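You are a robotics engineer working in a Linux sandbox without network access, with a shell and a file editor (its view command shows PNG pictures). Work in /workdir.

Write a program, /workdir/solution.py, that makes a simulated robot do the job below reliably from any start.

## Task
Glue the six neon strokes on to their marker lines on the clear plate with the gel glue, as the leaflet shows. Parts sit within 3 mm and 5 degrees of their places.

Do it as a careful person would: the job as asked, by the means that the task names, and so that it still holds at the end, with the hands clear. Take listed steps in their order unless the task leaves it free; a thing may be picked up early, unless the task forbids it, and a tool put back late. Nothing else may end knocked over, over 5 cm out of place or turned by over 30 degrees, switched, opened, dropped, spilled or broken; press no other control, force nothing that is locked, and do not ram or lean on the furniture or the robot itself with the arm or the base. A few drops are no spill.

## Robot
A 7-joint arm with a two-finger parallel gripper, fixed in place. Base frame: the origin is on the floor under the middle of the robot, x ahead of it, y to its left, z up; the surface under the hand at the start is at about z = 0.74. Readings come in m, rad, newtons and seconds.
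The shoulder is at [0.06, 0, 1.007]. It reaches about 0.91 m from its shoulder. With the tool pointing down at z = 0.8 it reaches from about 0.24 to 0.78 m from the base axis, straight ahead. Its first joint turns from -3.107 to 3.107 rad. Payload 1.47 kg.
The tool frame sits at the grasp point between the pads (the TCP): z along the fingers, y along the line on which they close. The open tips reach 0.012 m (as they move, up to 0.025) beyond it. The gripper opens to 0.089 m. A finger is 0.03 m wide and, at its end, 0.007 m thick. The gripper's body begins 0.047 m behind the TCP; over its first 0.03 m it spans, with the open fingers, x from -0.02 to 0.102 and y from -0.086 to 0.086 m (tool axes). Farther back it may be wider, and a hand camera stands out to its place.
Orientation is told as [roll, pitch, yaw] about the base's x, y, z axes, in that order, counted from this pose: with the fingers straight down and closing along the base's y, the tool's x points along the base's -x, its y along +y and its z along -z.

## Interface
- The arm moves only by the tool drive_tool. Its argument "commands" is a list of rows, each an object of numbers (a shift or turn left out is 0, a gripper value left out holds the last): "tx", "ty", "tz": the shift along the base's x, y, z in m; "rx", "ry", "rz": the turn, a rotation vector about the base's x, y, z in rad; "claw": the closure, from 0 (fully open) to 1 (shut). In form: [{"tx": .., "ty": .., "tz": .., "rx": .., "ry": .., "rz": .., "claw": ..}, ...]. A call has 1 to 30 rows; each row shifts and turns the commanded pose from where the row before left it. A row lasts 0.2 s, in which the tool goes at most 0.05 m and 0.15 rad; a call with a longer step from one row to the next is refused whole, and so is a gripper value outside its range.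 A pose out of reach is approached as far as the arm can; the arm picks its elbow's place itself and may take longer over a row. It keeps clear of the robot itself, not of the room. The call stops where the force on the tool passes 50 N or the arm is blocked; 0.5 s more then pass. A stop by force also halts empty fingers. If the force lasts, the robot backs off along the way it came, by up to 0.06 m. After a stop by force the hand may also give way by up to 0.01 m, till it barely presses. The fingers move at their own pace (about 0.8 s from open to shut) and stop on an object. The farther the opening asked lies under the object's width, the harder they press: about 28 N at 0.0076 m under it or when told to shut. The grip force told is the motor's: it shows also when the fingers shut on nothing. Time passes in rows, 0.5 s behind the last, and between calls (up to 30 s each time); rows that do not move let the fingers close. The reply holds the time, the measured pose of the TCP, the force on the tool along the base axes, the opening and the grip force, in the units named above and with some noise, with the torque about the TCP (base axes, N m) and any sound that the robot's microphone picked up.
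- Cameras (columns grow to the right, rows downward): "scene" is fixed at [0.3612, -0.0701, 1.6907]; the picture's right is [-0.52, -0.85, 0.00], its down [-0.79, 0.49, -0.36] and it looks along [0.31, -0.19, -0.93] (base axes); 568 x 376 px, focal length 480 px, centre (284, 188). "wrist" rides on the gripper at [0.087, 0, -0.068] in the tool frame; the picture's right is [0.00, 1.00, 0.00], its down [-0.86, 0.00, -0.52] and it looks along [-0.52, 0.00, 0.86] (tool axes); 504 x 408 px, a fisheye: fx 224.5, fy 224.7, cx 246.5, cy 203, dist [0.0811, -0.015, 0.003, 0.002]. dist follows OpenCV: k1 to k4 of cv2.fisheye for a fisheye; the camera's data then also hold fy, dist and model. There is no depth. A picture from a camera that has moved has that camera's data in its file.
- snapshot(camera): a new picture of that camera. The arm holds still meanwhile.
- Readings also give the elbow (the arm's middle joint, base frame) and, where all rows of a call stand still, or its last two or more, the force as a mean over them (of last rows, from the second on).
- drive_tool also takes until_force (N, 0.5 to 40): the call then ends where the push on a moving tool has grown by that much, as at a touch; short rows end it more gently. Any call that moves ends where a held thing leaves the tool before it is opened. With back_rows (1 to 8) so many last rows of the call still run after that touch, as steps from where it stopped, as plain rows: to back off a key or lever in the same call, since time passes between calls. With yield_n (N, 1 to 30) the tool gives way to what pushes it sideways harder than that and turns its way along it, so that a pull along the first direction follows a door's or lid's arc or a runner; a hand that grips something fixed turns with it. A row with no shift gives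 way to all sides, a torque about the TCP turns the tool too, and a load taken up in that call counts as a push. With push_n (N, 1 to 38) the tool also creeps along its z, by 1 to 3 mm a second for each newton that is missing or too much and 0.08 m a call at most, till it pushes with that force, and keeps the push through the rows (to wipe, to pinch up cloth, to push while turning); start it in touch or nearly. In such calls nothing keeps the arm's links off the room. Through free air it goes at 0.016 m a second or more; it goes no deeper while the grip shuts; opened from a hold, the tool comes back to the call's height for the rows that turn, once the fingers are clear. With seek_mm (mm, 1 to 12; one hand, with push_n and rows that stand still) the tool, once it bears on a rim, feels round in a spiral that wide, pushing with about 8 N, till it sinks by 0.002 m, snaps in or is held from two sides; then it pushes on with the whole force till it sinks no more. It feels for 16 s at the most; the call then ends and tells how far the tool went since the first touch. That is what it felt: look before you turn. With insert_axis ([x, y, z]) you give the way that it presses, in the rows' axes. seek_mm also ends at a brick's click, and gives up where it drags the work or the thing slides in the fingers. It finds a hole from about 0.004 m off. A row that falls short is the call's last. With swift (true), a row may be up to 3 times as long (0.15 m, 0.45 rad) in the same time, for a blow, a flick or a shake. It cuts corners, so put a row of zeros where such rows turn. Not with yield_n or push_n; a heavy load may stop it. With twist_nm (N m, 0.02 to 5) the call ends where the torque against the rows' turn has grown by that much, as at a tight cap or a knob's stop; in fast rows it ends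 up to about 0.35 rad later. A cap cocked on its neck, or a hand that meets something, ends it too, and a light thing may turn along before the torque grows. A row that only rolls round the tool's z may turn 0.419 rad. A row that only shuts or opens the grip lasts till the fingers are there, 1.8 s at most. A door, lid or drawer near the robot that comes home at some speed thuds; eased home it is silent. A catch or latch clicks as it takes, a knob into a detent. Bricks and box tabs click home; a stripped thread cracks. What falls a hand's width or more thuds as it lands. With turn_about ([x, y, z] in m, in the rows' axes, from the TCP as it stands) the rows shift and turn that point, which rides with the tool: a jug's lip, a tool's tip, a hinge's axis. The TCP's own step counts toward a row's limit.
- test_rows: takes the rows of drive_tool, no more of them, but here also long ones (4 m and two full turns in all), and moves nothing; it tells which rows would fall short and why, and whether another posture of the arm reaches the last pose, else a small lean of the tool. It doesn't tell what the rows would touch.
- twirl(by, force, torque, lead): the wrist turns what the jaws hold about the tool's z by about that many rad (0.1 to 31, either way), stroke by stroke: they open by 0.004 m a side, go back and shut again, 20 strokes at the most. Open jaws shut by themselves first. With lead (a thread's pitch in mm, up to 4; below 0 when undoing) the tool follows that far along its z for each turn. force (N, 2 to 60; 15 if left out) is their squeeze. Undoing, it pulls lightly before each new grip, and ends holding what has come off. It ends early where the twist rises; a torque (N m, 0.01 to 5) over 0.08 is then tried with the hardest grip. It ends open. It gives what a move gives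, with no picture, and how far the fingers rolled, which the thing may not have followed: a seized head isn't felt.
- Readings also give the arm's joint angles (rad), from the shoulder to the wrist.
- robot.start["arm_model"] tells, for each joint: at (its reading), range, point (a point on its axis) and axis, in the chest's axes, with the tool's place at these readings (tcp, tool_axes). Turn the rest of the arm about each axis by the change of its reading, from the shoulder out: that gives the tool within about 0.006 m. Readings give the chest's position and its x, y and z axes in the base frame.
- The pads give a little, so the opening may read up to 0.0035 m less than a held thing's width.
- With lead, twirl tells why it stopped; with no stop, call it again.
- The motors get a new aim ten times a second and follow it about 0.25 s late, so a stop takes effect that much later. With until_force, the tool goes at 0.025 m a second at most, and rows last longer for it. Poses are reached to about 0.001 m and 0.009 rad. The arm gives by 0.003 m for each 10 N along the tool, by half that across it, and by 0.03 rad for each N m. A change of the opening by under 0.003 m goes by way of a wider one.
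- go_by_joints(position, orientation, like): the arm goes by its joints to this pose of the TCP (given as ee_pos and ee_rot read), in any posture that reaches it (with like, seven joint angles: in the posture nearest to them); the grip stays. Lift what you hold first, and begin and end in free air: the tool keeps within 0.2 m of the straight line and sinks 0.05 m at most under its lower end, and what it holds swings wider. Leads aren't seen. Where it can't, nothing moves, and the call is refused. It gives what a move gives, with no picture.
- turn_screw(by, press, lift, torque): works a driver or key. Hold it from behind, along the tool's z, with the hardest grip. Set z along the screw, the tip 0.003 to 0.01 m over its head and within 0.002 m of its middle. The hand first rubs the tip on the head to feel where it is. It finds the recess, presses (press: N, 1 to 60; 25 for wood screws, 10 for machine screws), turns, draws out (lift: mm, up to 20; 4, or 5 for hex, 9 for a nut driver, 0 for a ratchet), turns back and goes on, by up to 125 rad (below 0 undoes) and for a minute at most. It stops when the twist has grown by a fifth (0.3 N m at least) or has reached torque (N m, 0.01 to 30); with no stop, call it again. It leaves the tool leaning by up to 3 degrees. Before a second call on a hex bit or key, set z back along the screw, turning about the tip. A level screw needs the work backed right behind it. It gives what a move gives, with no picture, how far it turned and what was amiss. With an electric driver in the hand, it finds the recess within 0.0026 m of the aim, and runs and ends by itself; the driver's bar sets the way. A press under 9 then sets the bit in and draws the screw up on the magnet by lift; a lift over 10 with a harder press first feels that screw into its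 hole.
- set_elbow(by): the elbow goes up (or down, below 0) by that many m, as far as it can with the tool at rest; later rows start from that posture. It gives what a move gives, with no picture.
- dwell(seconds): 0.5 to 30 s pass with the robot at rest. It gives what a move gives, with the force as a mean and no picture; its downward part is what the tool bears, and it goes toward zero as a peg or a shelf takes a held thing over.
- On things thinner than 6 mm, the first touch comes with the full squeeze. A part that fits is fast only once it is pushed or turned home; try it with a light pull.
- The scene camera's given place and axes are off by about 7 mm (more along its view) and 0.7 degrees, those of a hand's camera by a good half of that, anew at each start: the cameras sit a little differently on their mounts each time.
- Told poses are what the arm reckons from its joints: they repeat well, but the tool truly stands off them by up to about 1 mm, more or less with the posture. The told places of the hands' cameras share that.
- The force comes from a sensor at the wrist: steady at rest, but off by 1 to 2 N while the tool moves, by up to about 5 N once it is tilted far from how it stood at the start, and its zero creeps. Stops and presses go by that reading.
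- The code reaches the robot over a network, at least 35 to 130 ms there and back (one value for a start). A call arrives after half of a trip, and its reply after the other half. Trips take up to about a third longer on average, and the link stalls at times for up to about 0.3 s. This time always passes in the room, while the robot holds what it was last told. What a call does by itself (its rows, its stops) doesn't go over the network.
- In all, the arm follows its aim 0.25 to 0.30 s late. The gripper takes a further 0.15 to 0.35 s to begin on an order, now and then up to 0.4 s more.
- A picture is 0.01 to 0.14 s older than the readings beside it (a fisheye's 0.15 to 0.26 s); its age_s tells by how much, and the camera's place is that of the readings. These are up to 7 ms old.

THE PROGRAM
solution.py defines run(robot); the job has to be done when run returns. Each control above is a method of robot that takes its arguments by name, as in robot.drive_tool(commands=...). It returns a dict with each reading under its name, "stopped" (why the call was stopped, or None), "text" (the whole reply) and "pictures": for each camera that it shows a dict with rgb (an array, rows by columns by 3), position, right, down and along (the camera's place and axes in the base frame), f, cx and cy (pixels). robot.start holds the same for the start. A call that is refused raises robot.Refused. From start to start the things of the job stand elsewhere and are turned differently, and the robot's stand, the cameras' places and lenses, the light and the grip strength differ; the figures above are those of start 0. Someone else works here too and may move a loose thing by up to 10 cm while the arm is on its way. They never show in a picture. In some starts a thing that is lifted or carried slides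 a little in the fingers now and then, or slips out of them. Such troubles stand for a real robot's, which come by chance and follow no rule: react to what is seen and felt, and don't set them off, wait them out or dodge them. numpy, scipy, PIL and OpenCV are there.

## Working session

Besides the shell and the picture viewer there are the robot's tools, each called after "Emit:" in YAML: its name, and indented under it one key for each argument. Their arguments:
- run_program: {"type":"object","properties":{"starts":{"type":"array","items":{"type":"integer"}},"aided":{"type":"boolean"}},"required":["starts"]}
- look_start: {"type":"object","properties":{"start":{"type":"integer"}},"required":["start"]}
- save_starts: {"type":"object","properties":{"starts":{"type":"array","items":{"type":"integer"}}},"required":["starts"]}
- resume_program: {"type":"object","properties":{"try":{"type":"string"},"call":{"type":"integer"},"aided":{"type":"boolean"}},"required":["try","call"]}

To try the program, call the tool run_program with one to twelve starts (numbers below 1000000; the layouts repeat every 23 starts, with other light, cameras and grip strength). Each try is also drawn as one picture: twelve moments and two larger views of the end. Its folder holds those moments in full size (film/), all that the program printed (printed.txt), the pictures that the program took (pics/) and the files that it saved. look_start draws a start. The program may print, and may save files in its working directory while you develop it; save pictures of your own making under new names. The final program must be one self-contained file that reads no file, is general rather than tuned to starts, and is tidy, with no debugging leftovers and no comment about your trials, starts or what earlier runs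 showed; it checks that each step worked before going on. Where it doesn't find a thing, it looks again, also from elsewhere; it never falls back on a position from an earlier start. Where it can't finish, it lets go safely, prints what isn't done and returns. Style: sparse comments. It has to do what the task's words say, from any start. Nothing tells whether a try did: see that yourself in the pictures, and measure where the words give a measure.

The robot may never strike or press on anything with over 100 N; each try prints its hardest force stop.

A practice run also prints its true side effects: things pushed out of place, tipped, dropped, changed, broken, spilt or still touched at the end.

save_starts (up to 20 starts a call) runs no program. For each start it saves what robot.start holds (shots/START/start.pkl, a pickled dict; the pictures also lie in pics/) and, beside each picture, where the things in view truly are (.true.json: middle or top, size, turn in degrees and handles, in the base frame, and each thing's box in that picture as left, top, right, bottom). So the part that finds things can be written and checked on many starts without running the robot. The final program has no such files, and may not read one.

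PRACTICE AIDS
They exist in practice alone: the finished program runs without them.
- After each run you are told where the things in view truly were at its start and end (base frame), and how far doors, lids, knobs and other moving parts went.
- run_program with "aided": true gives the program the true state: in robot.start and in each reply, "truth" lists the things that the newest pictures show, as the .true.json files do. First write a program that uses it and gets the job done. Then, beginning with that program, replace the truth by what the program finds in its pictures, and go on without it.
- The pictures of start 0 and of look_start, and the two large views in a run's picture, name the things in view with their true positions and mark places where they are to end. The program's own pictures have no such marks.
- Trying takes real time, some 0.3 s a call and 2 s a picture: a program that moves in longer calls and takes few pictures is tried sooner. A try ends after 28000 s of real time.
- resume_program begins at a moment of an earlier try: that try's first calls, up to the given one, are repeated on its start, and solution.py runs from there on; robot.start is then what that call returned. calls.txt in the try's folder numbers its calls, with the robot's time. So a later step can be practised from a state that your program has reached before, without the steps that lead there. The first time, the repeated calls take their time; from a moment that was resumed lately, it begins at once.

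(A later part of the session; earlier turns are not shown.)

```bash
cd /workdir; cat src/70_job.py; cat dev/dbg.py; cat dev/sum.py
```

```text
# ---------------------------------------------------------------- the job

WET_TIME, FETCH_TIME, SET_TIME = 57.0, 16.0, 16.5
HOVER = 0.06
# winding, lean, and the hand's place from the plate: ahead, to the left, up
WIDE_VIEWS = [(0.3, 0.0, -0.17, -0.17, 0.25), (0.3, 0.0, -0.17, 0.19, 0.25), (0.3, 0.3, -0.03, 0.28, 0.22),
              (0.3, 0.3, -0.03, 0.0, 0.22), (0.3, 0.3, -0.05, -0.26, 0.22)]
CLOSE_VIEWS = [(0.4, 0.35, -0.03, -0.01, 0.12), (0.4, -0.2, 0.02, 0.01, 0.09), (2.0, 0.0, -0.01, 0.02, 0.09),
               (3.3, 0.0, -0.03, 0.0, 0.11), (4.6, 0.0, 0.0, -0.02, 0.09)]


def viewpoint(plate, winding, lean, *offset):
    p = plate[:3, 3] + offset
    return within_reach(hand(p, bearing(p) + winding, lean))


def offset_between(A, B):
    d = change(A, B)
    return norm(d[:3]), norm(d[3:])


class Job:
    def __init__(self, robot):
        self.arm = Arm(robot)
        self.room = None
        self.glued = []
        self.held = None
        self.in_hand = None
        self.width = 0.0
        self.holder_known = False
        self.winding = 0.0
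        self.dry_at = 0.0
        self.dot_rounds = dict.fromkeys(STROKES, 0)

    @property
    def loose(self):
        return [s for s in STROKES if s not in self.glued]

    # ------------------------------------------------------------ getting about

    def route(self, goal, opening):
        """The lowest clear way to the goal."""
        points = hand_points(round(max(opening, self.arm.opening), 3))
        if self.held:
            points = np.vstack([points, apply(self.in_hand, self.held.hull)])
        for height, pull in ((0.065, 0), (0.1, 0), (0.1, 0.05), (0.15, 0.03), (0.15, 0.09), (0.22, 0.16)):
            across = sweep(self.arm.polar, to_polar(goal), self.room.table + height, pull)
            way = in_steps([self.arm.aim, *across, goal], 0.045)
            gaps = [self.room.clearance(apply(T, points), [self.held]) for T in way]
            ends = np.minimum(gaps[0] + 2 * MM * np.arange(len(way)), gaps[-1] + 2 * MM * np.arange(len(way))[::-1])
            if np.all(gaps >= np.minimum(ends, 8 * MM) - 1e-6):
                break
        return way

    def travel(self, goal, opening=None):
        way = self.route(goal, opening or 0)
        if not self.arm.can_follow(way):
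            dbg("cannot follow", self.arm.reading["joint angles"])  # dbg
            self.refold(to_polar(goal))
            way = self.route(goal, opening or 0)
        self.arm.move(way, opening=opening, rest=1)

    def refold(self, towards):
        """Go up and back, and from there by the joints into the plain posture."""
        here = self.arm.polar
        high = np.array([0.45, here[1], 1.0, 0, 0, np.clip(here[5], 0.3, 2 * np.pi - 0.3)])
        self.arm.follow(self.route(from_polar(high), 0))
        high[[1, 5]] = towards[[1, 5]]
        self.arm.refold(from_polar(high))

    def pictures(self, plate, places):
        views = []
        for place in places:
            goal = viewpoint(plate, *place)
            if self.room:
                self.travel(goal, 0.0)
            else:
                self.arm.move(sweep(self.arm.polar, to_polar(goal), 0.9, 0) + [goal], opening=0.0, rest=2)
            views.append(self.arm.look())
        return views

    # ------------------------------------------------------------ looking round

    def spot_plate(self):
        arm = self.arm
        spots = [spot_plate(arm.view(p, name)) for name, p in arm.robot.start["pictures"].items()]
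        for b in (0.0, 0.6, -0.6):
            if max(spots)[0] > 0.6:
                break
            arm.refold(from_polar([0.45, b, 1.05, 0, 0, 0.4]))
            arm.wait(0.5)
            spots += [spot_plate(arm.look(name)) for name in arm.mounts]
        score, x, y, yaw = max(spots)
        if score < 0.5:
            raise Trouble("the marked plate is not to be seen")
        return flat_pose(x, y, TABLE_Z + PLATE_RISE, yaw)

    def feel_level(self, plate):
        """The plate's height, by a touch of the shut fingers on a bare part of it."""
        spot = apply(plate, (0.065, -0.045, finger_reach(0) + 8 * MM))
        goal = hand(spot, bearing(spot) + 4.6)
        self.arm.move(sweep(self.arm.polar, to_polar(goal), spot[2] + 0.03, 0) + [goal], rest=1)
        if not self.arm.feel(shifted(goal, -0.02 * UP), step=1.5 * MM):
            raise Trouble("the plate was not felt")
        force = self.arm.wait(0.5)
        level = self.arm.tool[2, 3] - finger_reach(0)
        dbg("level", round(level, 4), "fit", round(plate[2, 3], 4), force)  # dbg
        self.arm.rise(0.07)
        return level

    def survey(self):
        plate = self.spot_plate()
        self.arm.refold(from_polar([0.42, bearing(plate[:3, 3]), 1.0, 0, 0, 0.3]))
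        views = self.pictures(plate, WIDE_VIEWS + CLOSE_VIEWS)
        plate = calibrate(views, plate, False)
        plate[2, 3] = self.feel_level(plate)
        plate = calibrate(views, plate, True)
        holder = find(BOTTLE_IN_HOLDER, views, plate[2, 3] - PLATE_RISE + HOLDER_FLOOR)
        if holder is None:
            raise Trouble("the glue bottle is not to be seen")
        self.room = Room(plate, holder, find_leaflets(views, plate), bare_table(views))
        self.find_strokes(views)
        dbg_survey(self, views)  # dbg

    def find_strokes(self, views):
        for stroke in self.loose:
            T = find(stroke, views, self.room.table)
            self.room.strokes.pop(stroke, None)
            if T is not None:
                self.room.strokes[stroke] = T
        self.room.note_clutter()

    def search(self, stroke):
        """Look the table over until the stroke is found."""
        for turn_by, aside in ((0, 0), (0.5, 0.07), (-0.6, -0.07)):
            views = self.pictures(self.room.plate, [(w + turn_by, lean, x, y + aside, z)
                                                    for w, lean, x, y, z in WIDE_VIEWS])
            self.room.bare |= bare_table(views)
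            self.find_strokes(views)
            if stroke in self.room.strokes:
                return
        raise Trouble(f"the {stroke.name} is not to be seen")

    def trim_plate(self, view):
        plate, marks = track_plate(view, self.room.plate, self.loose)
        dbg("plate", marks, show(inverse(self.room.plate) @ plate)[[0, 1, 5]])  # dbg
        if marks >= 8:
            self.room.plate = plate
            for stroke in self.glued:
                self.room.strokes[stroke] = plate @ stroke.home

    def others(self, stroke):
        return [(s, T) for s, T in self.room.strokes.items() if s is not stroke]

    # ------------------------------------------------------------ holding things

    def grasp(self, thing, width, meant, T):
        """Close on the thing at T; the hand was meant to stand at meant, and the pads centre what they close on."""
        self.arm.fingers(0.0)
        if not -4 * MM < self.arm.opening - width < 3 * MM:
            self.arm.fingers(width + 0.012)
            raise Trouble(f"the fingers did not close on the {thing.name}")
        missed = np.clip((inverse(meant) @ self.arm.tool)[:3, 3], -2 * MM, 2 * MM) * [1, 0, 1]
        self.held, self.in_hand, self.width = thing, shifted(inverse(meant) @ T, -missed), width

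    def release(self, opening):
        self.arm.fingers(opening)
        self.held = None

    def check_hold(self):
        """Look whether the held thing has slid in the fingers; gives the picture."""
        thing, view = self.held, self.arm.look()
        if not self.still_holding():
            raise Trouble(f"the {thing.name} slipped out of the fingers")
        start = view.tool @ self.in_hand
        score, T = refit(thing, view, start, SLID, self.others(thing), start[:3, :3].T @ view.tool[:3, :3])
        moved = norm(view.project(apply(T, thing.hull)) - view.project(apply(start, thing.hull))).max()
        dbg("hold", thing.name, round(score, 2), "px", round(moved, 1), show(inverse(view.tool) @ T @ inverse(self.in_hand)), round(self.arm.opening, 4), self.arm.reading["gripper_force"], "old", dbg_err(thing, start), "new", dbg_err(thing, T))  # dbg
        if score < 0.5:
            raise Trouble(f"the {thing.name} does not show in the fingers")
        if moved > 7:
            self.in_hand = inverse(view.tool) @ T
        return view

    def still_holding(self):
        if self.arm.opening < self.width - 4.5 * MM:
            self.held = None
        return self.held is not None

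    # ------------------------------------------------------------ the glue

    def take_bottle(self, grip, winding):
        arm, room = self.arm, self.room
        goal = bottle_at(room.holder[:3, 3], winding) @ grip
        self.travel(goal @ pose((0, 0, -HOVER)), 0.05)
        score, holder = refit(BOTTLE_IN_HOLDER, arm.look(), room.holder, (0.01, 0.01, 0, 0, 0, 0))
        dbg("holder", round(score, 2), show(inverse(room.holder) @ holder)[:2], dbg_err(BOTTLE, holder))  # dbg
        if score < 0.6:
            raise Trouble("the glue bottle is not in its holder")
        if not self.holder_known:
            room.holder, self.holder_known = holder, True
        standing = bottle_at(holder[:3, 3], winding)
        arm.move([standing @ grip], 0.02)
        arm.settle((0, 0, 0), (standing @ grip)[:3, 3])
        self.grasp(BOTTLE, 2 * BOTTLE.RADIUS, standing @ grip, standing)
        dbg("gripped", show(inverse(standing @ grip) @ arm.tool), arm.reading["wrist_force"])  # dbg
        arm.rise(BOTTLE_LIFT)

    def nozzle_at(self, tip, winding):
        return bottle_at(tip, winding) @ inverse(self.in_hand)

    def return_bottle(self, winding):
        arm, floor = self.arm, self.room.holder[:3, 3]
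        self.travel(self.nozzle_at(floor + BOTTLE_LIFT * UP, winding))
        self.check_hold()
        arm.move([self.nozzle_at(floor + h * UP, winding) for h in (BOTTLE_LIFT, 0.021)], 0.02)
        arm.settle(self.in_hand[:3, 3], floor + 0.021 * UP)

        def short():
            return apply(arm.tool, self.in_hand[:3, 3])[2] - floor[2]

        arm.feel(shifted(arm.aim, -0.023 * UP), force=3, step=5 * MM)
        dbg("returned", show(inverse(pose(floor)) @ arm.tool @ self.in_hand)[:3], arm.reading["wrist_force"])  # dbg
        if short() > 6 * MM:
            arm.seek_down()
            dbg("sought", show(inverse(pose(floor)) @ arm.tool @ self.in_hand)[:3], arm.reading["stopped"])  # dbg
        if short() > 6 * MM:
            arm.rise(BOTTLE_LIFT - short())
            raise Trouble("the bottle did not go into its holder")
        self.release(0.05)
        arm.move([arm.aim @ pose((0, 0, -HOVER))], 0.03)

    def dot_glue(self, stroke, next_winding):
        """Dot the stroke's line and put the bottle back; gives the time of the first dot."""
        arm, room = self.arm, self.room
        runs = stroke.dots + (0, 7, -7)[self.dot_rounds[stroke] % 3] * MM
        self.dot_rounds[stroke] += 1

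        def dots():
            return apply(room.plate @ stroke.home, at_height(stroke.along(runs)[0], 0))

        grip, winding = min(islice(bottle_ways(room, dots()), 4), default=(None, None),
                            key=lambda way: abs(way[1] % (2 * np.pi) - next_winding) + 10 * abs(way[1]))
        if grip is None:
            raise Trouble("the glue bottle is out of reach")
        self.winding = winding
        self.take_bottle(grip, winding)
        self.travel(self.nozzle_at(dots()[0] + 0.03 * UP, winding))
        self.trim_plate(self.check_hold())
        first = None
        for dot in dots():
            over = self.nozzle_at(dot + 0.025 * UP, winding)
            arm.move([shifted(arm.aim, (over[2, 3] - arm.aim[2, 3]) * UP), over, shifted(over, -0.02 * UP)], 0.025)
            first = first or arm.time
            if not arm.feel(shifted(over, -0.033 * UP)):
                raise Trouble("the nozzle did not touch the plate")
            dbg("dot", show(inverse(pose(dot)) @ arm.tool @ self.in_hand)[:3], arm.reading["wrist_force"])  # dbg
        arm.move([shifted(arm.aim, 0.03 * UP), self.nozzle_at(dots().mean(0) + 0.05 * UP, winding)], 0.025, rest=1)
        view = self.check_hold()
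        seen = sum(dot_shows(view, room.plate, stroke, s) for s in runs)
        dbg("dots seen", seen, "of", len(runs))  # dbg
        self.return_bottle(winding)
        if seen < len(runs) - 1:
            raise Trouble("the glue dots do not show on the line")
        return first

    # ------------------------------------------------------------ the strokes

    def approach(self, stroke, choose):
        """Hover over the stroke and see just where it stands; gives what choose makes of its pose."""
        room = self.room
        for _ in range(4):
            if stroke not in room.strokes:
                self.search(stroke)
            T = room.strokes[stroke]
            grip, aim = choose(T)
            self.travel(within_reach(shifted(grip.taking(T), HOVER * UP)), grip.spread)
            view = self.arm.look()
            score, seen = refit(stroke, view, T, ON_LEVEL, self.others(stroke))
            dbg("over", stroke.name, round(score, 2), show(inverse(T) @ seen)[[0, 1, 5]], dbg_err(stroke, seen), "cost", round(grip.cost, 2))  # dbg
            if score < 0.75:
                seen = find(stroke, [view], room.table)
            if seen is None:
                del room.strokes[stroke]
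                continue
            room.strokes[stroke] = seen
            distance, angle = offset_between(T, seen)
            if score >= 0.75 and distance < 0.01 and angle < 0.15 and grip.can_take(room, seen):
                return grip, aim
        raise Trouble(f"the {stroke.name} could not be approached")

    def take(self, grip):
        arm, stroke = self.arm, grip.stroke
        T = self.room.strokes[stroke]
        goal = grip.taking(T)
        near = shifted(goal, 0.016 * UP)
        arm.move([shifted(goal, LIFT * UP), near], 0.02)
        arm.settle((0, 0, 0), near[:3, 3])
        if arm.feel(shifted(arm.aim, -0.016 * UP), force=3, step=4 * MM):
            arm.rise(LIFT)
            raise Trouble(f"the fingers met something at the {stroke.name}")
        self.grasp(stroke, grip.width, goal, goal @ inverse(grip.holding(T)) @ T)
        dbg("took", show(inverse(goal) @ arm.tool), arm.reading["wrist_force"])  # dbg
        del self.room.strokes[stroke]
        arm.rise(LIFT)

    def lower(self, T):
        """Stand the held stroke at T and let go of it; gives the pose it is seen in."""
        arm, stroke = self.arm, self.held
        goal = T @ inverse(self.in_hand)
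        if not self.room.clearance(apply(goal, hand_points(round(self.width + 0.003, 3))), [stroke]) > -1.5 * MM:
            raise Trouble(f"the {stroke.name} sits too badly in the fingers")
        arm.move([shifted(goal, max(arm.aim[2, 3] - goal[2, 3], 4 * MM) * UP), shifted(goal, 4 * MM * UP)], 0.02)
        arm.settle(self.in_hand[:3, 3], T[:3, 3] + 4 * MM * UP)
        if not arm.feel(shifted(arm.aim, -9 * MM * UP), step=1.5 * MM):
            raise Trouble(f"the {stroke.name} did not touch down")
        dbg("down", show(inverse(T) @ arm.tool @ self.in_hand), arm.reading["wrist_force"])  # dbg
        self.release(self.width + 0.005)
        self.room.strokes[stroke] = T
        view = arm.look()
        score, seen = refit(stroke, view, T, (0.003, 0.003, 0, 0, 0, 0.1), self.others(stroke))
        dbg("stands", round(score, 2), show(inverse(T) @ seen)[[0, 1, 5]], dbg_err(stroke, seen))  # dbg
        self.room.strokes[stroke] = seen
        return view, seen

    def carry(self, T):
        self.travel(shifted(T @ inverse(self.in_hand), LIFT * UP))
        return self.check_hold()

    def lay_ready(self, stroke, ways):
        """Look the stroke over and, if it cannot go to its line as it lies, lay it somewhere better."""
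        def choose(T):
            way = direct_way(self.room, ways, T)
            return (way[0], None) if way else staging_way(self.room, stroke, ways, T)

        for _ in range(3):
            grip, rest = self.approach(stroke, choose)
            if rest is None:
                return grip
            self.take(grip)
            self.carry(rest)
            self.lower(rest)
            self.arm.rise(LIFT)
        raise Trouble(f"the {stroke.name} could not be laid ready")

    def holds_fast(self, stroke, free_force):
        """Pull lightly: a glued stroke brings the plate's weight with it."""
        arm = self.arm
        self.grasp(stroke, self.width, arm.tool, self.room.strokes[stroke])
        arm.rise(3 * MM)
        pull = free_force[2] - arm.wait(0.5)[2]
        dbg("pull", round(pull, 2))  # dbg
        if pull > 0.7:
            arm.rise(-3 * MM)
            self.release(self.width + 0.005)
        return pull > 0.7

    def mount(self, stroke):
        arm, room = self.arm, self.room
        ways = placing_ways(room, stroke)

        def choose(T):
            way = direct_way(room, ways, T)
            if way is None:
                raise Trouble(f"the {stroke.name} no longer lies ready")
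            return way

        if arm.time > self.dry_at - FETCH_TIME:
            if abs(arm.reading["joint angles"][2]) > 0.5:
                self.refold(arm.polar)
            self.lay_ready(stroke, ways)
            self.dry_at = self.dot_glue(stroke, arm.polar[5]) + WET_TIME
        grip, home = self.approach(stroke, choose)
        self.take(grip)
        self.trim_plate(self.carry(room.plate @ home))
        dbg("glue age", round(arm.time - self.dry_at + WET_TIME, 1))  # dbg
        if arm.time > self.dry_at - 4:
            raise Trouble("the glue is too old")
        self.dry_at = 0.0
        view, seen = self.lower(room.plate @ home)
        self.trim_plate(view)
        dbg("off", show(inverse(room.plate @ home) @ seen)[[0, 1, 5]], dbg_true(stroke))  # dbg
        free_force = arm.wait(SET_TIME)
        if not self.holds_fast(stroke, free_force):
            arm.rise(LIFT)
            raise Trouble(f"the {stroke.name} did not stick")
        self.glued.append(stroke)
        arm.rise(LIFT)

    # ------------------------------------------------------------ the whole job

    def lay_aside(self):
        room, stroke = self.room, self.held

        def can_leave(T):
            return room.allows(T @ inverse(self.in_hand), round(self.width + 0.005, 3), [stroke], LIFT)

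        rest = resting_place(room, stroke, placing_ways(room, stroke), can_leave, self.arm.tool[:3, 3])
        if rest is None:
            raise Trouble(f"there is no room to put the {stroke.name} down")
        self.carry(rest)
        self.lower(rest)

    def empty_hand(self):
        """Put away whatever is held and lift the hand clear."""
        arm = self.arm
        arm.wait(0.5)
        if self.still_holding():
            if self.held is BOTTLE:
                self.return_bottle(self.winding)
            else:
                self.lay_aside()
        lift = self.room.table + 0.09 - arm.aim[2, 3]
        if lift > 0:
            arm.follow([within_reach(shifted(arm.aim, lift * UP))], 0.02)

    def work(self):
        self.survey()
        for stroke in STROKES:
            dbg("====", stroke.name)  # dbg
            for tries_left in range(2, -1, -1):
                try:
                    self.empty_hand()
                    self.mount(stroke)
                    break
                except Trouble as trouble:
                    dbg("TROUBLE", trouble, "|", self.arm.reading["text"][-200:].replace("\n", " "))  # dbg
                    self.arm.look()  # dbg
                    self.arm.look("scene")  # dbg
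                    if not tries_left:
                        raise
                    print(f"{trouble}; trying again")
        self.refold(self.arm.polar)


def run(robot):
    job = Job(robot)
    dbg_start(job)  # dbg
    try:
        job.work()
    except Trouble as trouble:
        print("not done:", trouble)
        job.arm.look()  # dbg
        job.arm.look("scene")  # dbg
    dbg_end(job)  # dbg
import pickle
DBG = dict(log=[], out=[], truth={}, job=None)
TN = dict(zip([s.name for s in STROKES] + ['glue bottle'], ['blue neon vee', 'long blue neon stroke', 'short green neon stroke', 'long green neon stroke', 'orange neon curl', 'pink neon hook', 'gel glue bottle']))
np.set_printoptions(precision=2, suppress=True, linewidth=170)
def show(T): return np.r_[T[:3, 3] * 1000, np.degrees(Rotation.from_matrix(T[:3, :3]).as_rotvec())].round(1)
def dbg(*a):
    line = f"{DBG['job'].arm.time:6.1f} p{len(DBG['log']) - 1} " + ' '.join(map(str, a))
    DBG['out'].append(line); open('out.txt', 'a').write(line + '\n')
def dbg_start(job): DBG.update(job=job, log=[], out=[], truth={})
def dbg_look(arm, camera):
    r = arm.robot.snapshot(camera=camera); job = DBG['job']
    DBG['truth'] = {t['name']: t for t in r.get('truth') or []}
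    DBG['log'].append(dict(cam=camera, pic=r['pictures'][camera], tool=arm.tool, opening=arm.opening, truth=r.get('truth'), time=arm.time, mount=arm.mounts['wrist'].copy(),
        held=job.held and job.held.name, in_hand=job.in_hand, plate=job.room and job.room.plate, strokes=job.room and {s.name: T for s, T in job.room.strokes.items()}))
    return arm.view(r['pictures'][camera], camera)
def dbg_err(thing, T):
    t = {t['name']: t for t in DBG['job'].arm.reading.get('truth') or []}.get(TN[thing.name]) and DBG['truth'].get(TN[thing.name]) or DBG['truth'].get(TN[thing.name])
    if not t: return ''
    if thing is BOTTLE: return f"err {((apply(T, (0, 0, .0485)) - t['centre']) * 1000).round(1)} tilt {t['tilt']}"
    k = thing.skin([0.0])[:, :2]; c = apply(T, np.r_[(k.min(0) + k.max(0)) / 2, .008])
    dy = np.degrees(wrap(yaw_of(T) - np.radians(t['yaw']))); dy = (dy + 90) % 180 - 90 if thing.straight else dy
    return f"err {((c - t['centre']) * 1000).round(1)} {dy:.0f} tilt {t['tilt']}"
def dbg_survey(job, views):
    dbg('survey', show(job.room.plate), 'found', len(job.room.strokes), 'leaflets', [show(l)[[0, 1, 5]].tolist() for l in job.room.leaflets], 'mount', job.arm.mounts['wrist'] * 1000)
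def dbg_end(job):
    pickle.dump(DBG['log'], open('log.pkl', 'wb'))
def dbg_true(stroke):
    t, p = DBG['truth'].get(TN[stroke.name]), DBG['truth'].get('marked clear plate')
    if not t or not p: return ''
    k = stroke.skin([0.0])[:, :2]; c = apply(flat_pose(*p['centre'], np.radians(p['yaw'])) @ stroke.home, np.r_[(k.min(0) + k.max(0)) / 2, .01])
    return f"TRUE {((t['centre'] - c) * 1000).round(1)} {t['yaw'] - p['yaw']} tilt {t['tilt']}"
import sys,glob,re
for d in sorted(glob.glob(f'/workdir/runs/{int(sys.argv[1]):03d}_*'),key=lambda d:int(d.split('start')[1])):
    if len(sys.argv)>2 and d.split('start')[1] not in sys.argv[2:]: continue
    print('#',d.split('/')[-1]); row=''; n=0
    for l in open(d+'/out.txt'):
        l=l.rstrip(); w=l.split()
        if len(w)<3 or not w[1].startswith('p'): continue
        k=w[2]; odd=False
        if k=='====':
            if row: print(row)
            row='  '+' '.join(w[3:5])[:10].ljust(11)
        elif k=='glue': row+=f' age {w[4]}'
        elif k=='off': row+=' '+re.sub(r' +',' ',l[l.index('off'):])
        elif k=='pull': row+=f' pull {w[3]}'
        elif k=='level': print('  level',w[3],w[5])
        elif k=='hold':
            m=re.search(r' ([\d.]+) px ([\d.]+)',l); e=re.search(r'old err \[(.*?)\]',l)
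            odd=float(m[1])<.65 or float(m[2])>6 or (e and max(abs(float(x)) for x in e[1].split())>2.9)
        elif k=='over': odd=float(re.search(r' (\d\.\d+) \[',l)[1])<.8
        elif k=='stands': odd=float(w[3])<.75
        elif k=='dots': odd=w[4]!=w[6]
        elif k=='survey': odd='found 6' not in l
        elif k=='cannot': row+=' refold'
        elif k=='sought': row+=' sought'
        elif k not in('holder','gripped','plate','dot','returned','took','down'): odd=True
        if odd:
            n+=1
            if n<14: print('    !',re.sub(r' +',' ',l.split('|')[0])[:210])
    print(row)
```

```bash
cd /workdir; cat dev/load.py; cat dev/pv.py dev/mont.py; ls runs | tail -30
```

```text
import glob,pickle,numpy as np
for f in sorted(glob.glob('/workdir/src/*.py')): exec(compile(open(f).read(),f,'exec'))
np.set_printoptions(precision=2,suppress=True,linewidth=170)
def load(path):
    L=pickle.load(open(path,'rb')); m={'wrist':np.zeros(6),'scene':np.zeros(6)}; T={}
    for l in L:
        l['v']=mkview(l['pic'],m[l['cam']],l['tool'])
        for t in l.get('truth') or []: T[t['name']]=t
    return L,T
TN=dict(zip([s.name for s in STROKES],['blue neon vee','long blue neon stroke','short green neon stroke','long green neon stroke','orange neon curl','pink neon hook']))
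def true_pose(s,t):
    c=np.array(t.get('middle',t.get('centre'))); yaw=np.radians(t['turn'] if 'turn' in t else t['yaw'])
    k=s.skin([0.0])[:,:2]; bb=(k.min(0)+k.max(0))/2
    return flat_pose(c[0],c[1],c[2]-0.008,yaw)@pose(at_height(-bb,0))
def survey(n):
    L,T=load(glob.glob(f'/workdir/runs/01[56]_start{n}/log.pkl')[0])
    W=[l['v'] for l in L if l['cam']=='wrist']
    p=T['marked clear plate']; c=p.get('middle',p.get('centre'))
    P=calibrate(W,flat_pose(c[0],c[1],.747,-np.pi/2),True)
    return L,T,P
def tile(v,s,S,extra=(),size=250,outline=None):
    px=v.project(apply(S,s.core)); c=(px.min(0)+px.max(0))/2; h=max((px.max(0)-px.min(0)).max()/2+24,22); k=size/2/h
    M=np.array([[k,0,size/2-k*c[0]],[0,k,size/2-k*c[1]]]); im=cv2.warpAffine(v.rgb[...,::-1].copy(),M,(size,size),flags=cv2.INTER_CUBIC)
    g=np.stack(np.meshgrid(np.arange(size),np.arange(size)),-1).reshape(-1,2); g=(g-M[:,2])/k
    for X,col in [(S,(0,0,255))]+[(e,(0,255,255)) for e in extra]:
        m=(s.gaps(apply(inverse(X),v.camera[:3,3]),v.rays(g)@X[:3,:3])<0).reshape(size,size).astype(np.uint8)
        cv2.drawContours(im,cv2.findContours(m,cv2.RETR_LIST,cv2.CHAIN_APPROX_NONE)[0],-1,col,1)
    if outline is not None:
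        for q in outline: cv2.circle(im,tuple(np.int32(q*k+M[:,2]+.5)),1,(255,255,255),-1)
    return im[::-1,::-1].copy()
def sheet(tiles,cols=6,path='/tmp/a.png'):
    while len(tiles)%cols: tiles.append(tiles[0]*0)
    cv2.imwrite(path,np.vstack([np.hstack(tiles[k:k+cols]) for k in range(0,len(tiles),cols)]))
import json
from PIL import Image
def picview(f,mount,C):
    d=json.load(open(f[:-4]+'.json')); d['rgb']=np.array(Image.open(f).convert('RGB')); v=mkview(d,mount,None); v.tool=v.told@inverse(C); return v
def show(T): return np.r_[T[:3,3]*1000,np.degrees(Rotation.from_matrix(T[:3,:3]).as_rotvec())].round(1)

def make_room(n):
    L,T,P=survey(n); W=[l['v'] for l in L if l['cam']=='wrist']
    R=Room(P,find(BOTTLE_IN_HOLDER,W,.752),find_leaflets(W,P),bare_table(W))
    for s in STROKES: R.strokes[s]=true_pose(s,T[TN[s.name]])
    R.note_clutter(); return R
BYNAME={s.name:s for s in STROKES+[BOTTLE]}
def runlog(n):
    L=pickle.load(open(glob.glob(f'/workdir/runs/{n:03d}_*/log.pkl' if isinstance(n,int) else f'/workdir/runs/{n}/log.pkl')[0],'rb'))
    for l in L:
        l['v']=mkview(l['pic'],l['mount'] if l['cam']=='wrist' else np.zeros(6),l['tool'],l.get('told')); l['T']={t['name']:t for t in l.get('truth') or []}
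    return L
def recal(d,dz=0):
    import re
    L=runlog(d); level=float(re.search(r'level ([\d.]+)',open(f'/workdir/runs/{d}/out.txt').read())[1])+dz
    W=[l for l in L if l['cam']=='wrist']; m=W[10]['mount'].copy(); M=inverse(W[0]['tool'])@W[0]['v'].told
    for l in W: l['v']=mkview(l['pic'],m,l['tool']); l['v'].told=l['tool']@M
    P=W[10]['plate'].copy(); P[2,3]=level
    return L,calibrate([l['v'] for l in W[:10]],P,True)
def centre(s,T):
    k=s.skin([0.0])[:,:2]; return apply(T,np.r_[(k.min(0)+k.max(0))/2,.008])
def cases(*kinds):
    for d,kind,name,l,P in pickle.load(open('/tmp/cases.pkl','rb')):
        if kind in kinds:
            l['v']=mkview(l['pic'],l['mount'],l['tool']); l['v'].told=l['told']; yield d,kind,BYNAME.get(name),l,P

_View=View
def mkview(pic,mount,tool,told=None):
    v=_View(pic,told_place(pic) if told is None else told,mount); v.tool=tool; return v
exec(open('/workdir/dev/load.py').read())
import sys
# pv.py run cols scale idx... [crop=l,t,r,b]
L=runlog(sys.argv[1]); cols=int(sys.argv[2]); sc=float(sys.argv[3]); crop=None; tiles=[]
for a in sys.argv[4:]:
    if a.startswith('crop='): crop=list(map(int,a[5:].split(',')))
for a in sys.argv[4:]:
    if a.startswith('crop='): continue
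    l=L[int(a)]; im=np.asarray(l['pic']['rgb'])[...,::-1]
    if l['cam']=='wrist':
        im=im[::-1,::-1]
    else: im=cv2.resize(im,(504,408))
    if crop: im=im[crop[1]:crop[3],crop[0]:crop[2]]
    im=cv2.resize(np.ascontiguousarray(im),None,fx=sc,fy=sc,interpolation=cv2.INTER_CUBIC); cv2.putText(im,f"{a} {l['time']:.0f}s",(4,16),0,.55,(0,0,255),1); tiles.append(im)
sheet(tiles,cols)
import sys,glob
from PIL import Image, ImageDraw
# mont.py rundir cols scale idx... [crop=l,t,r,b]
d=sys.argv[1]; cols=int(sys.argv[2]); sc=float(sys.argv[3]); crop=None; idx=[]
for a in sys.argv[4:]:
    if a.startswith('crop='): crop=tuple(map(int,a[5:].split(',')))
    else: idx.append(int(a))
f=sorted(glob.glob(d+'/pics/*wrist.png'))
ims=[]
for k in idx:
    im=Image.open(f[k]).rotate(180)
    if crop: im=im.crop(crop)
    im=im.resize((int(im.width*sc),int(im.height*sc)),Image.LANCZOS); ImageDraw.Draw(im).text((3,3),f'{k} '+f[k][-13:-10],fill='red'); ims.append(im)
w,h=ims[0].size
W=Image.new('RGB',(w*cols,h*((len(ims)+cols-1)//cols)))
for i,im in enumerate(ims): W.paste(im,(i%cols*w,i//cols*h))
W.save('/tmp/a.png'); print(len(f))
016_start14
016_start15
016_start16
016_start17
016_start18
016_start19
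016_start20
016_start21
016_start22
017_start2
018_start2
019_start2
020_start0
020_start1
020_start2
020_start5
021_start10
021_start11
021_start2
021_start4
021_start5
021_start6
021_start7
021_start8
022_start11
022_start12
022_start13
022_start15
022_start4
022_start8
```

```bash
cd /workdir; ls -la /tmp/cases.pkl; cat dev/t36.py; cat dev/t26.py | head -40; cat dev/t29.py
```

```text
-rw-r--r-- 1 agent agent 422027615 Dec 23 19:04 /tmp/cases.pkl
exec(open('/workdir/dev/load.py').read())
import collections
G=collections.defaultdict(list)
for d,kind,s,l,P in cases('survey'): G[d].append((l,P))
for d in G:
    t=[l['T']['gel glue bottle'] for l,P in G[d] if 'gel glue bottle' in l['T']][0]; P=G[d][0][1]
    print(d,(find_holder([l['v'] for l,P in G[d]],P[2,3]+5*MM)[:2,3]-t['centre'][:2])*1000,end=' | ')
print()
R=collections.defaultdict(list); pv=pose((0,0,.075))
for d,kind,s,l,P in cases('hold'):
    v=l['v']; t=l['T'].get('gel glue bottle'); S=v.tool@l['in_hand']
    if t['tilt']>1: continue
    S=shifted(S,(t['centre']-apply(S,(0,0,.0485)))); S=shifted(S,-v.tool[:3,1]*(v.tool[:3,1]@(S[:3,3]-(v.tool@l['in_hand'])[:3,3])))
    row=[]
    for sp in (SAGGED,SWUNG):
        sc,T=refit(BOTTLE,v,S,sp,[],pv); e=inverse(S@pv)@T@pv; row+=[e[2,3]*1000,show(e)[4],sc]
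    R[d].append(row)
for d in R: a=np.array(R[d]); print(d,len(a),a.mean(0),a.std(0),a.min(0)[[2,5]])
exec(open('/workdir/dev/load.py').read())
import os,re,sys,collections
D=[]
for d in sorted(glob.glob('runs/02[12]_*')):
    L,P=recal(os.path.basename(d),.0007); lines=[l.split() for l in open(d+'/out.txt')]; table=P[2,3]-7*MM
    for i,w in enumerate(lines):
        l=L[int(w[1][1:])] if w[1][0]=='p' else None
        if l is None: continue
        if w[2]=='====': s=[s for s in STROKES if s.name==' '.join(w[3:])][0]
        if w[2] in('over','glue','holder','stands') or w[2:4]==['hold','glue']: D.append((os.path.basename(d),w[2],s.name,l,P))
    for l in L[:10]: D.append((os.path.basename(d),'survey','',l,P))
for x in D:
    l=x[3]; l['told']=l['v'].told; l['mount']=l['v'].mount; l.pop('v',None) if 0 else None
pickle.dump([(a,b,c,{k:v for k,v in l.items() if k!='v'},P) for a,b,c,l,P in D],open('/tmp/cases.pkl','wb'))
exec(open('/workdir/dev/load.py').read())
import sys
L=runlog(sys.argv[1]); s=STROKES[int(sys.argv[2])]; tiles=[]
for i in sys.argv[3:]:
    l=L[int(i)]; v=l['v']; h=max(norm(s.spine).max()+.012,.035); a=np.linspace(-h,h,400); g=at_height(np.stack(np.meshgrid(a,-a),-1),0)
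    im=v.warp(v.rgb,apply(l['plate']@s.home,g))[...,::-1].copy(); cv2.putText(im,f"{i} {l['time']:.0f}",(4,16),0,.55,(0,0,255),1); tiles.append(im)
sheet(tiles,min(4,len(tiles)))
```

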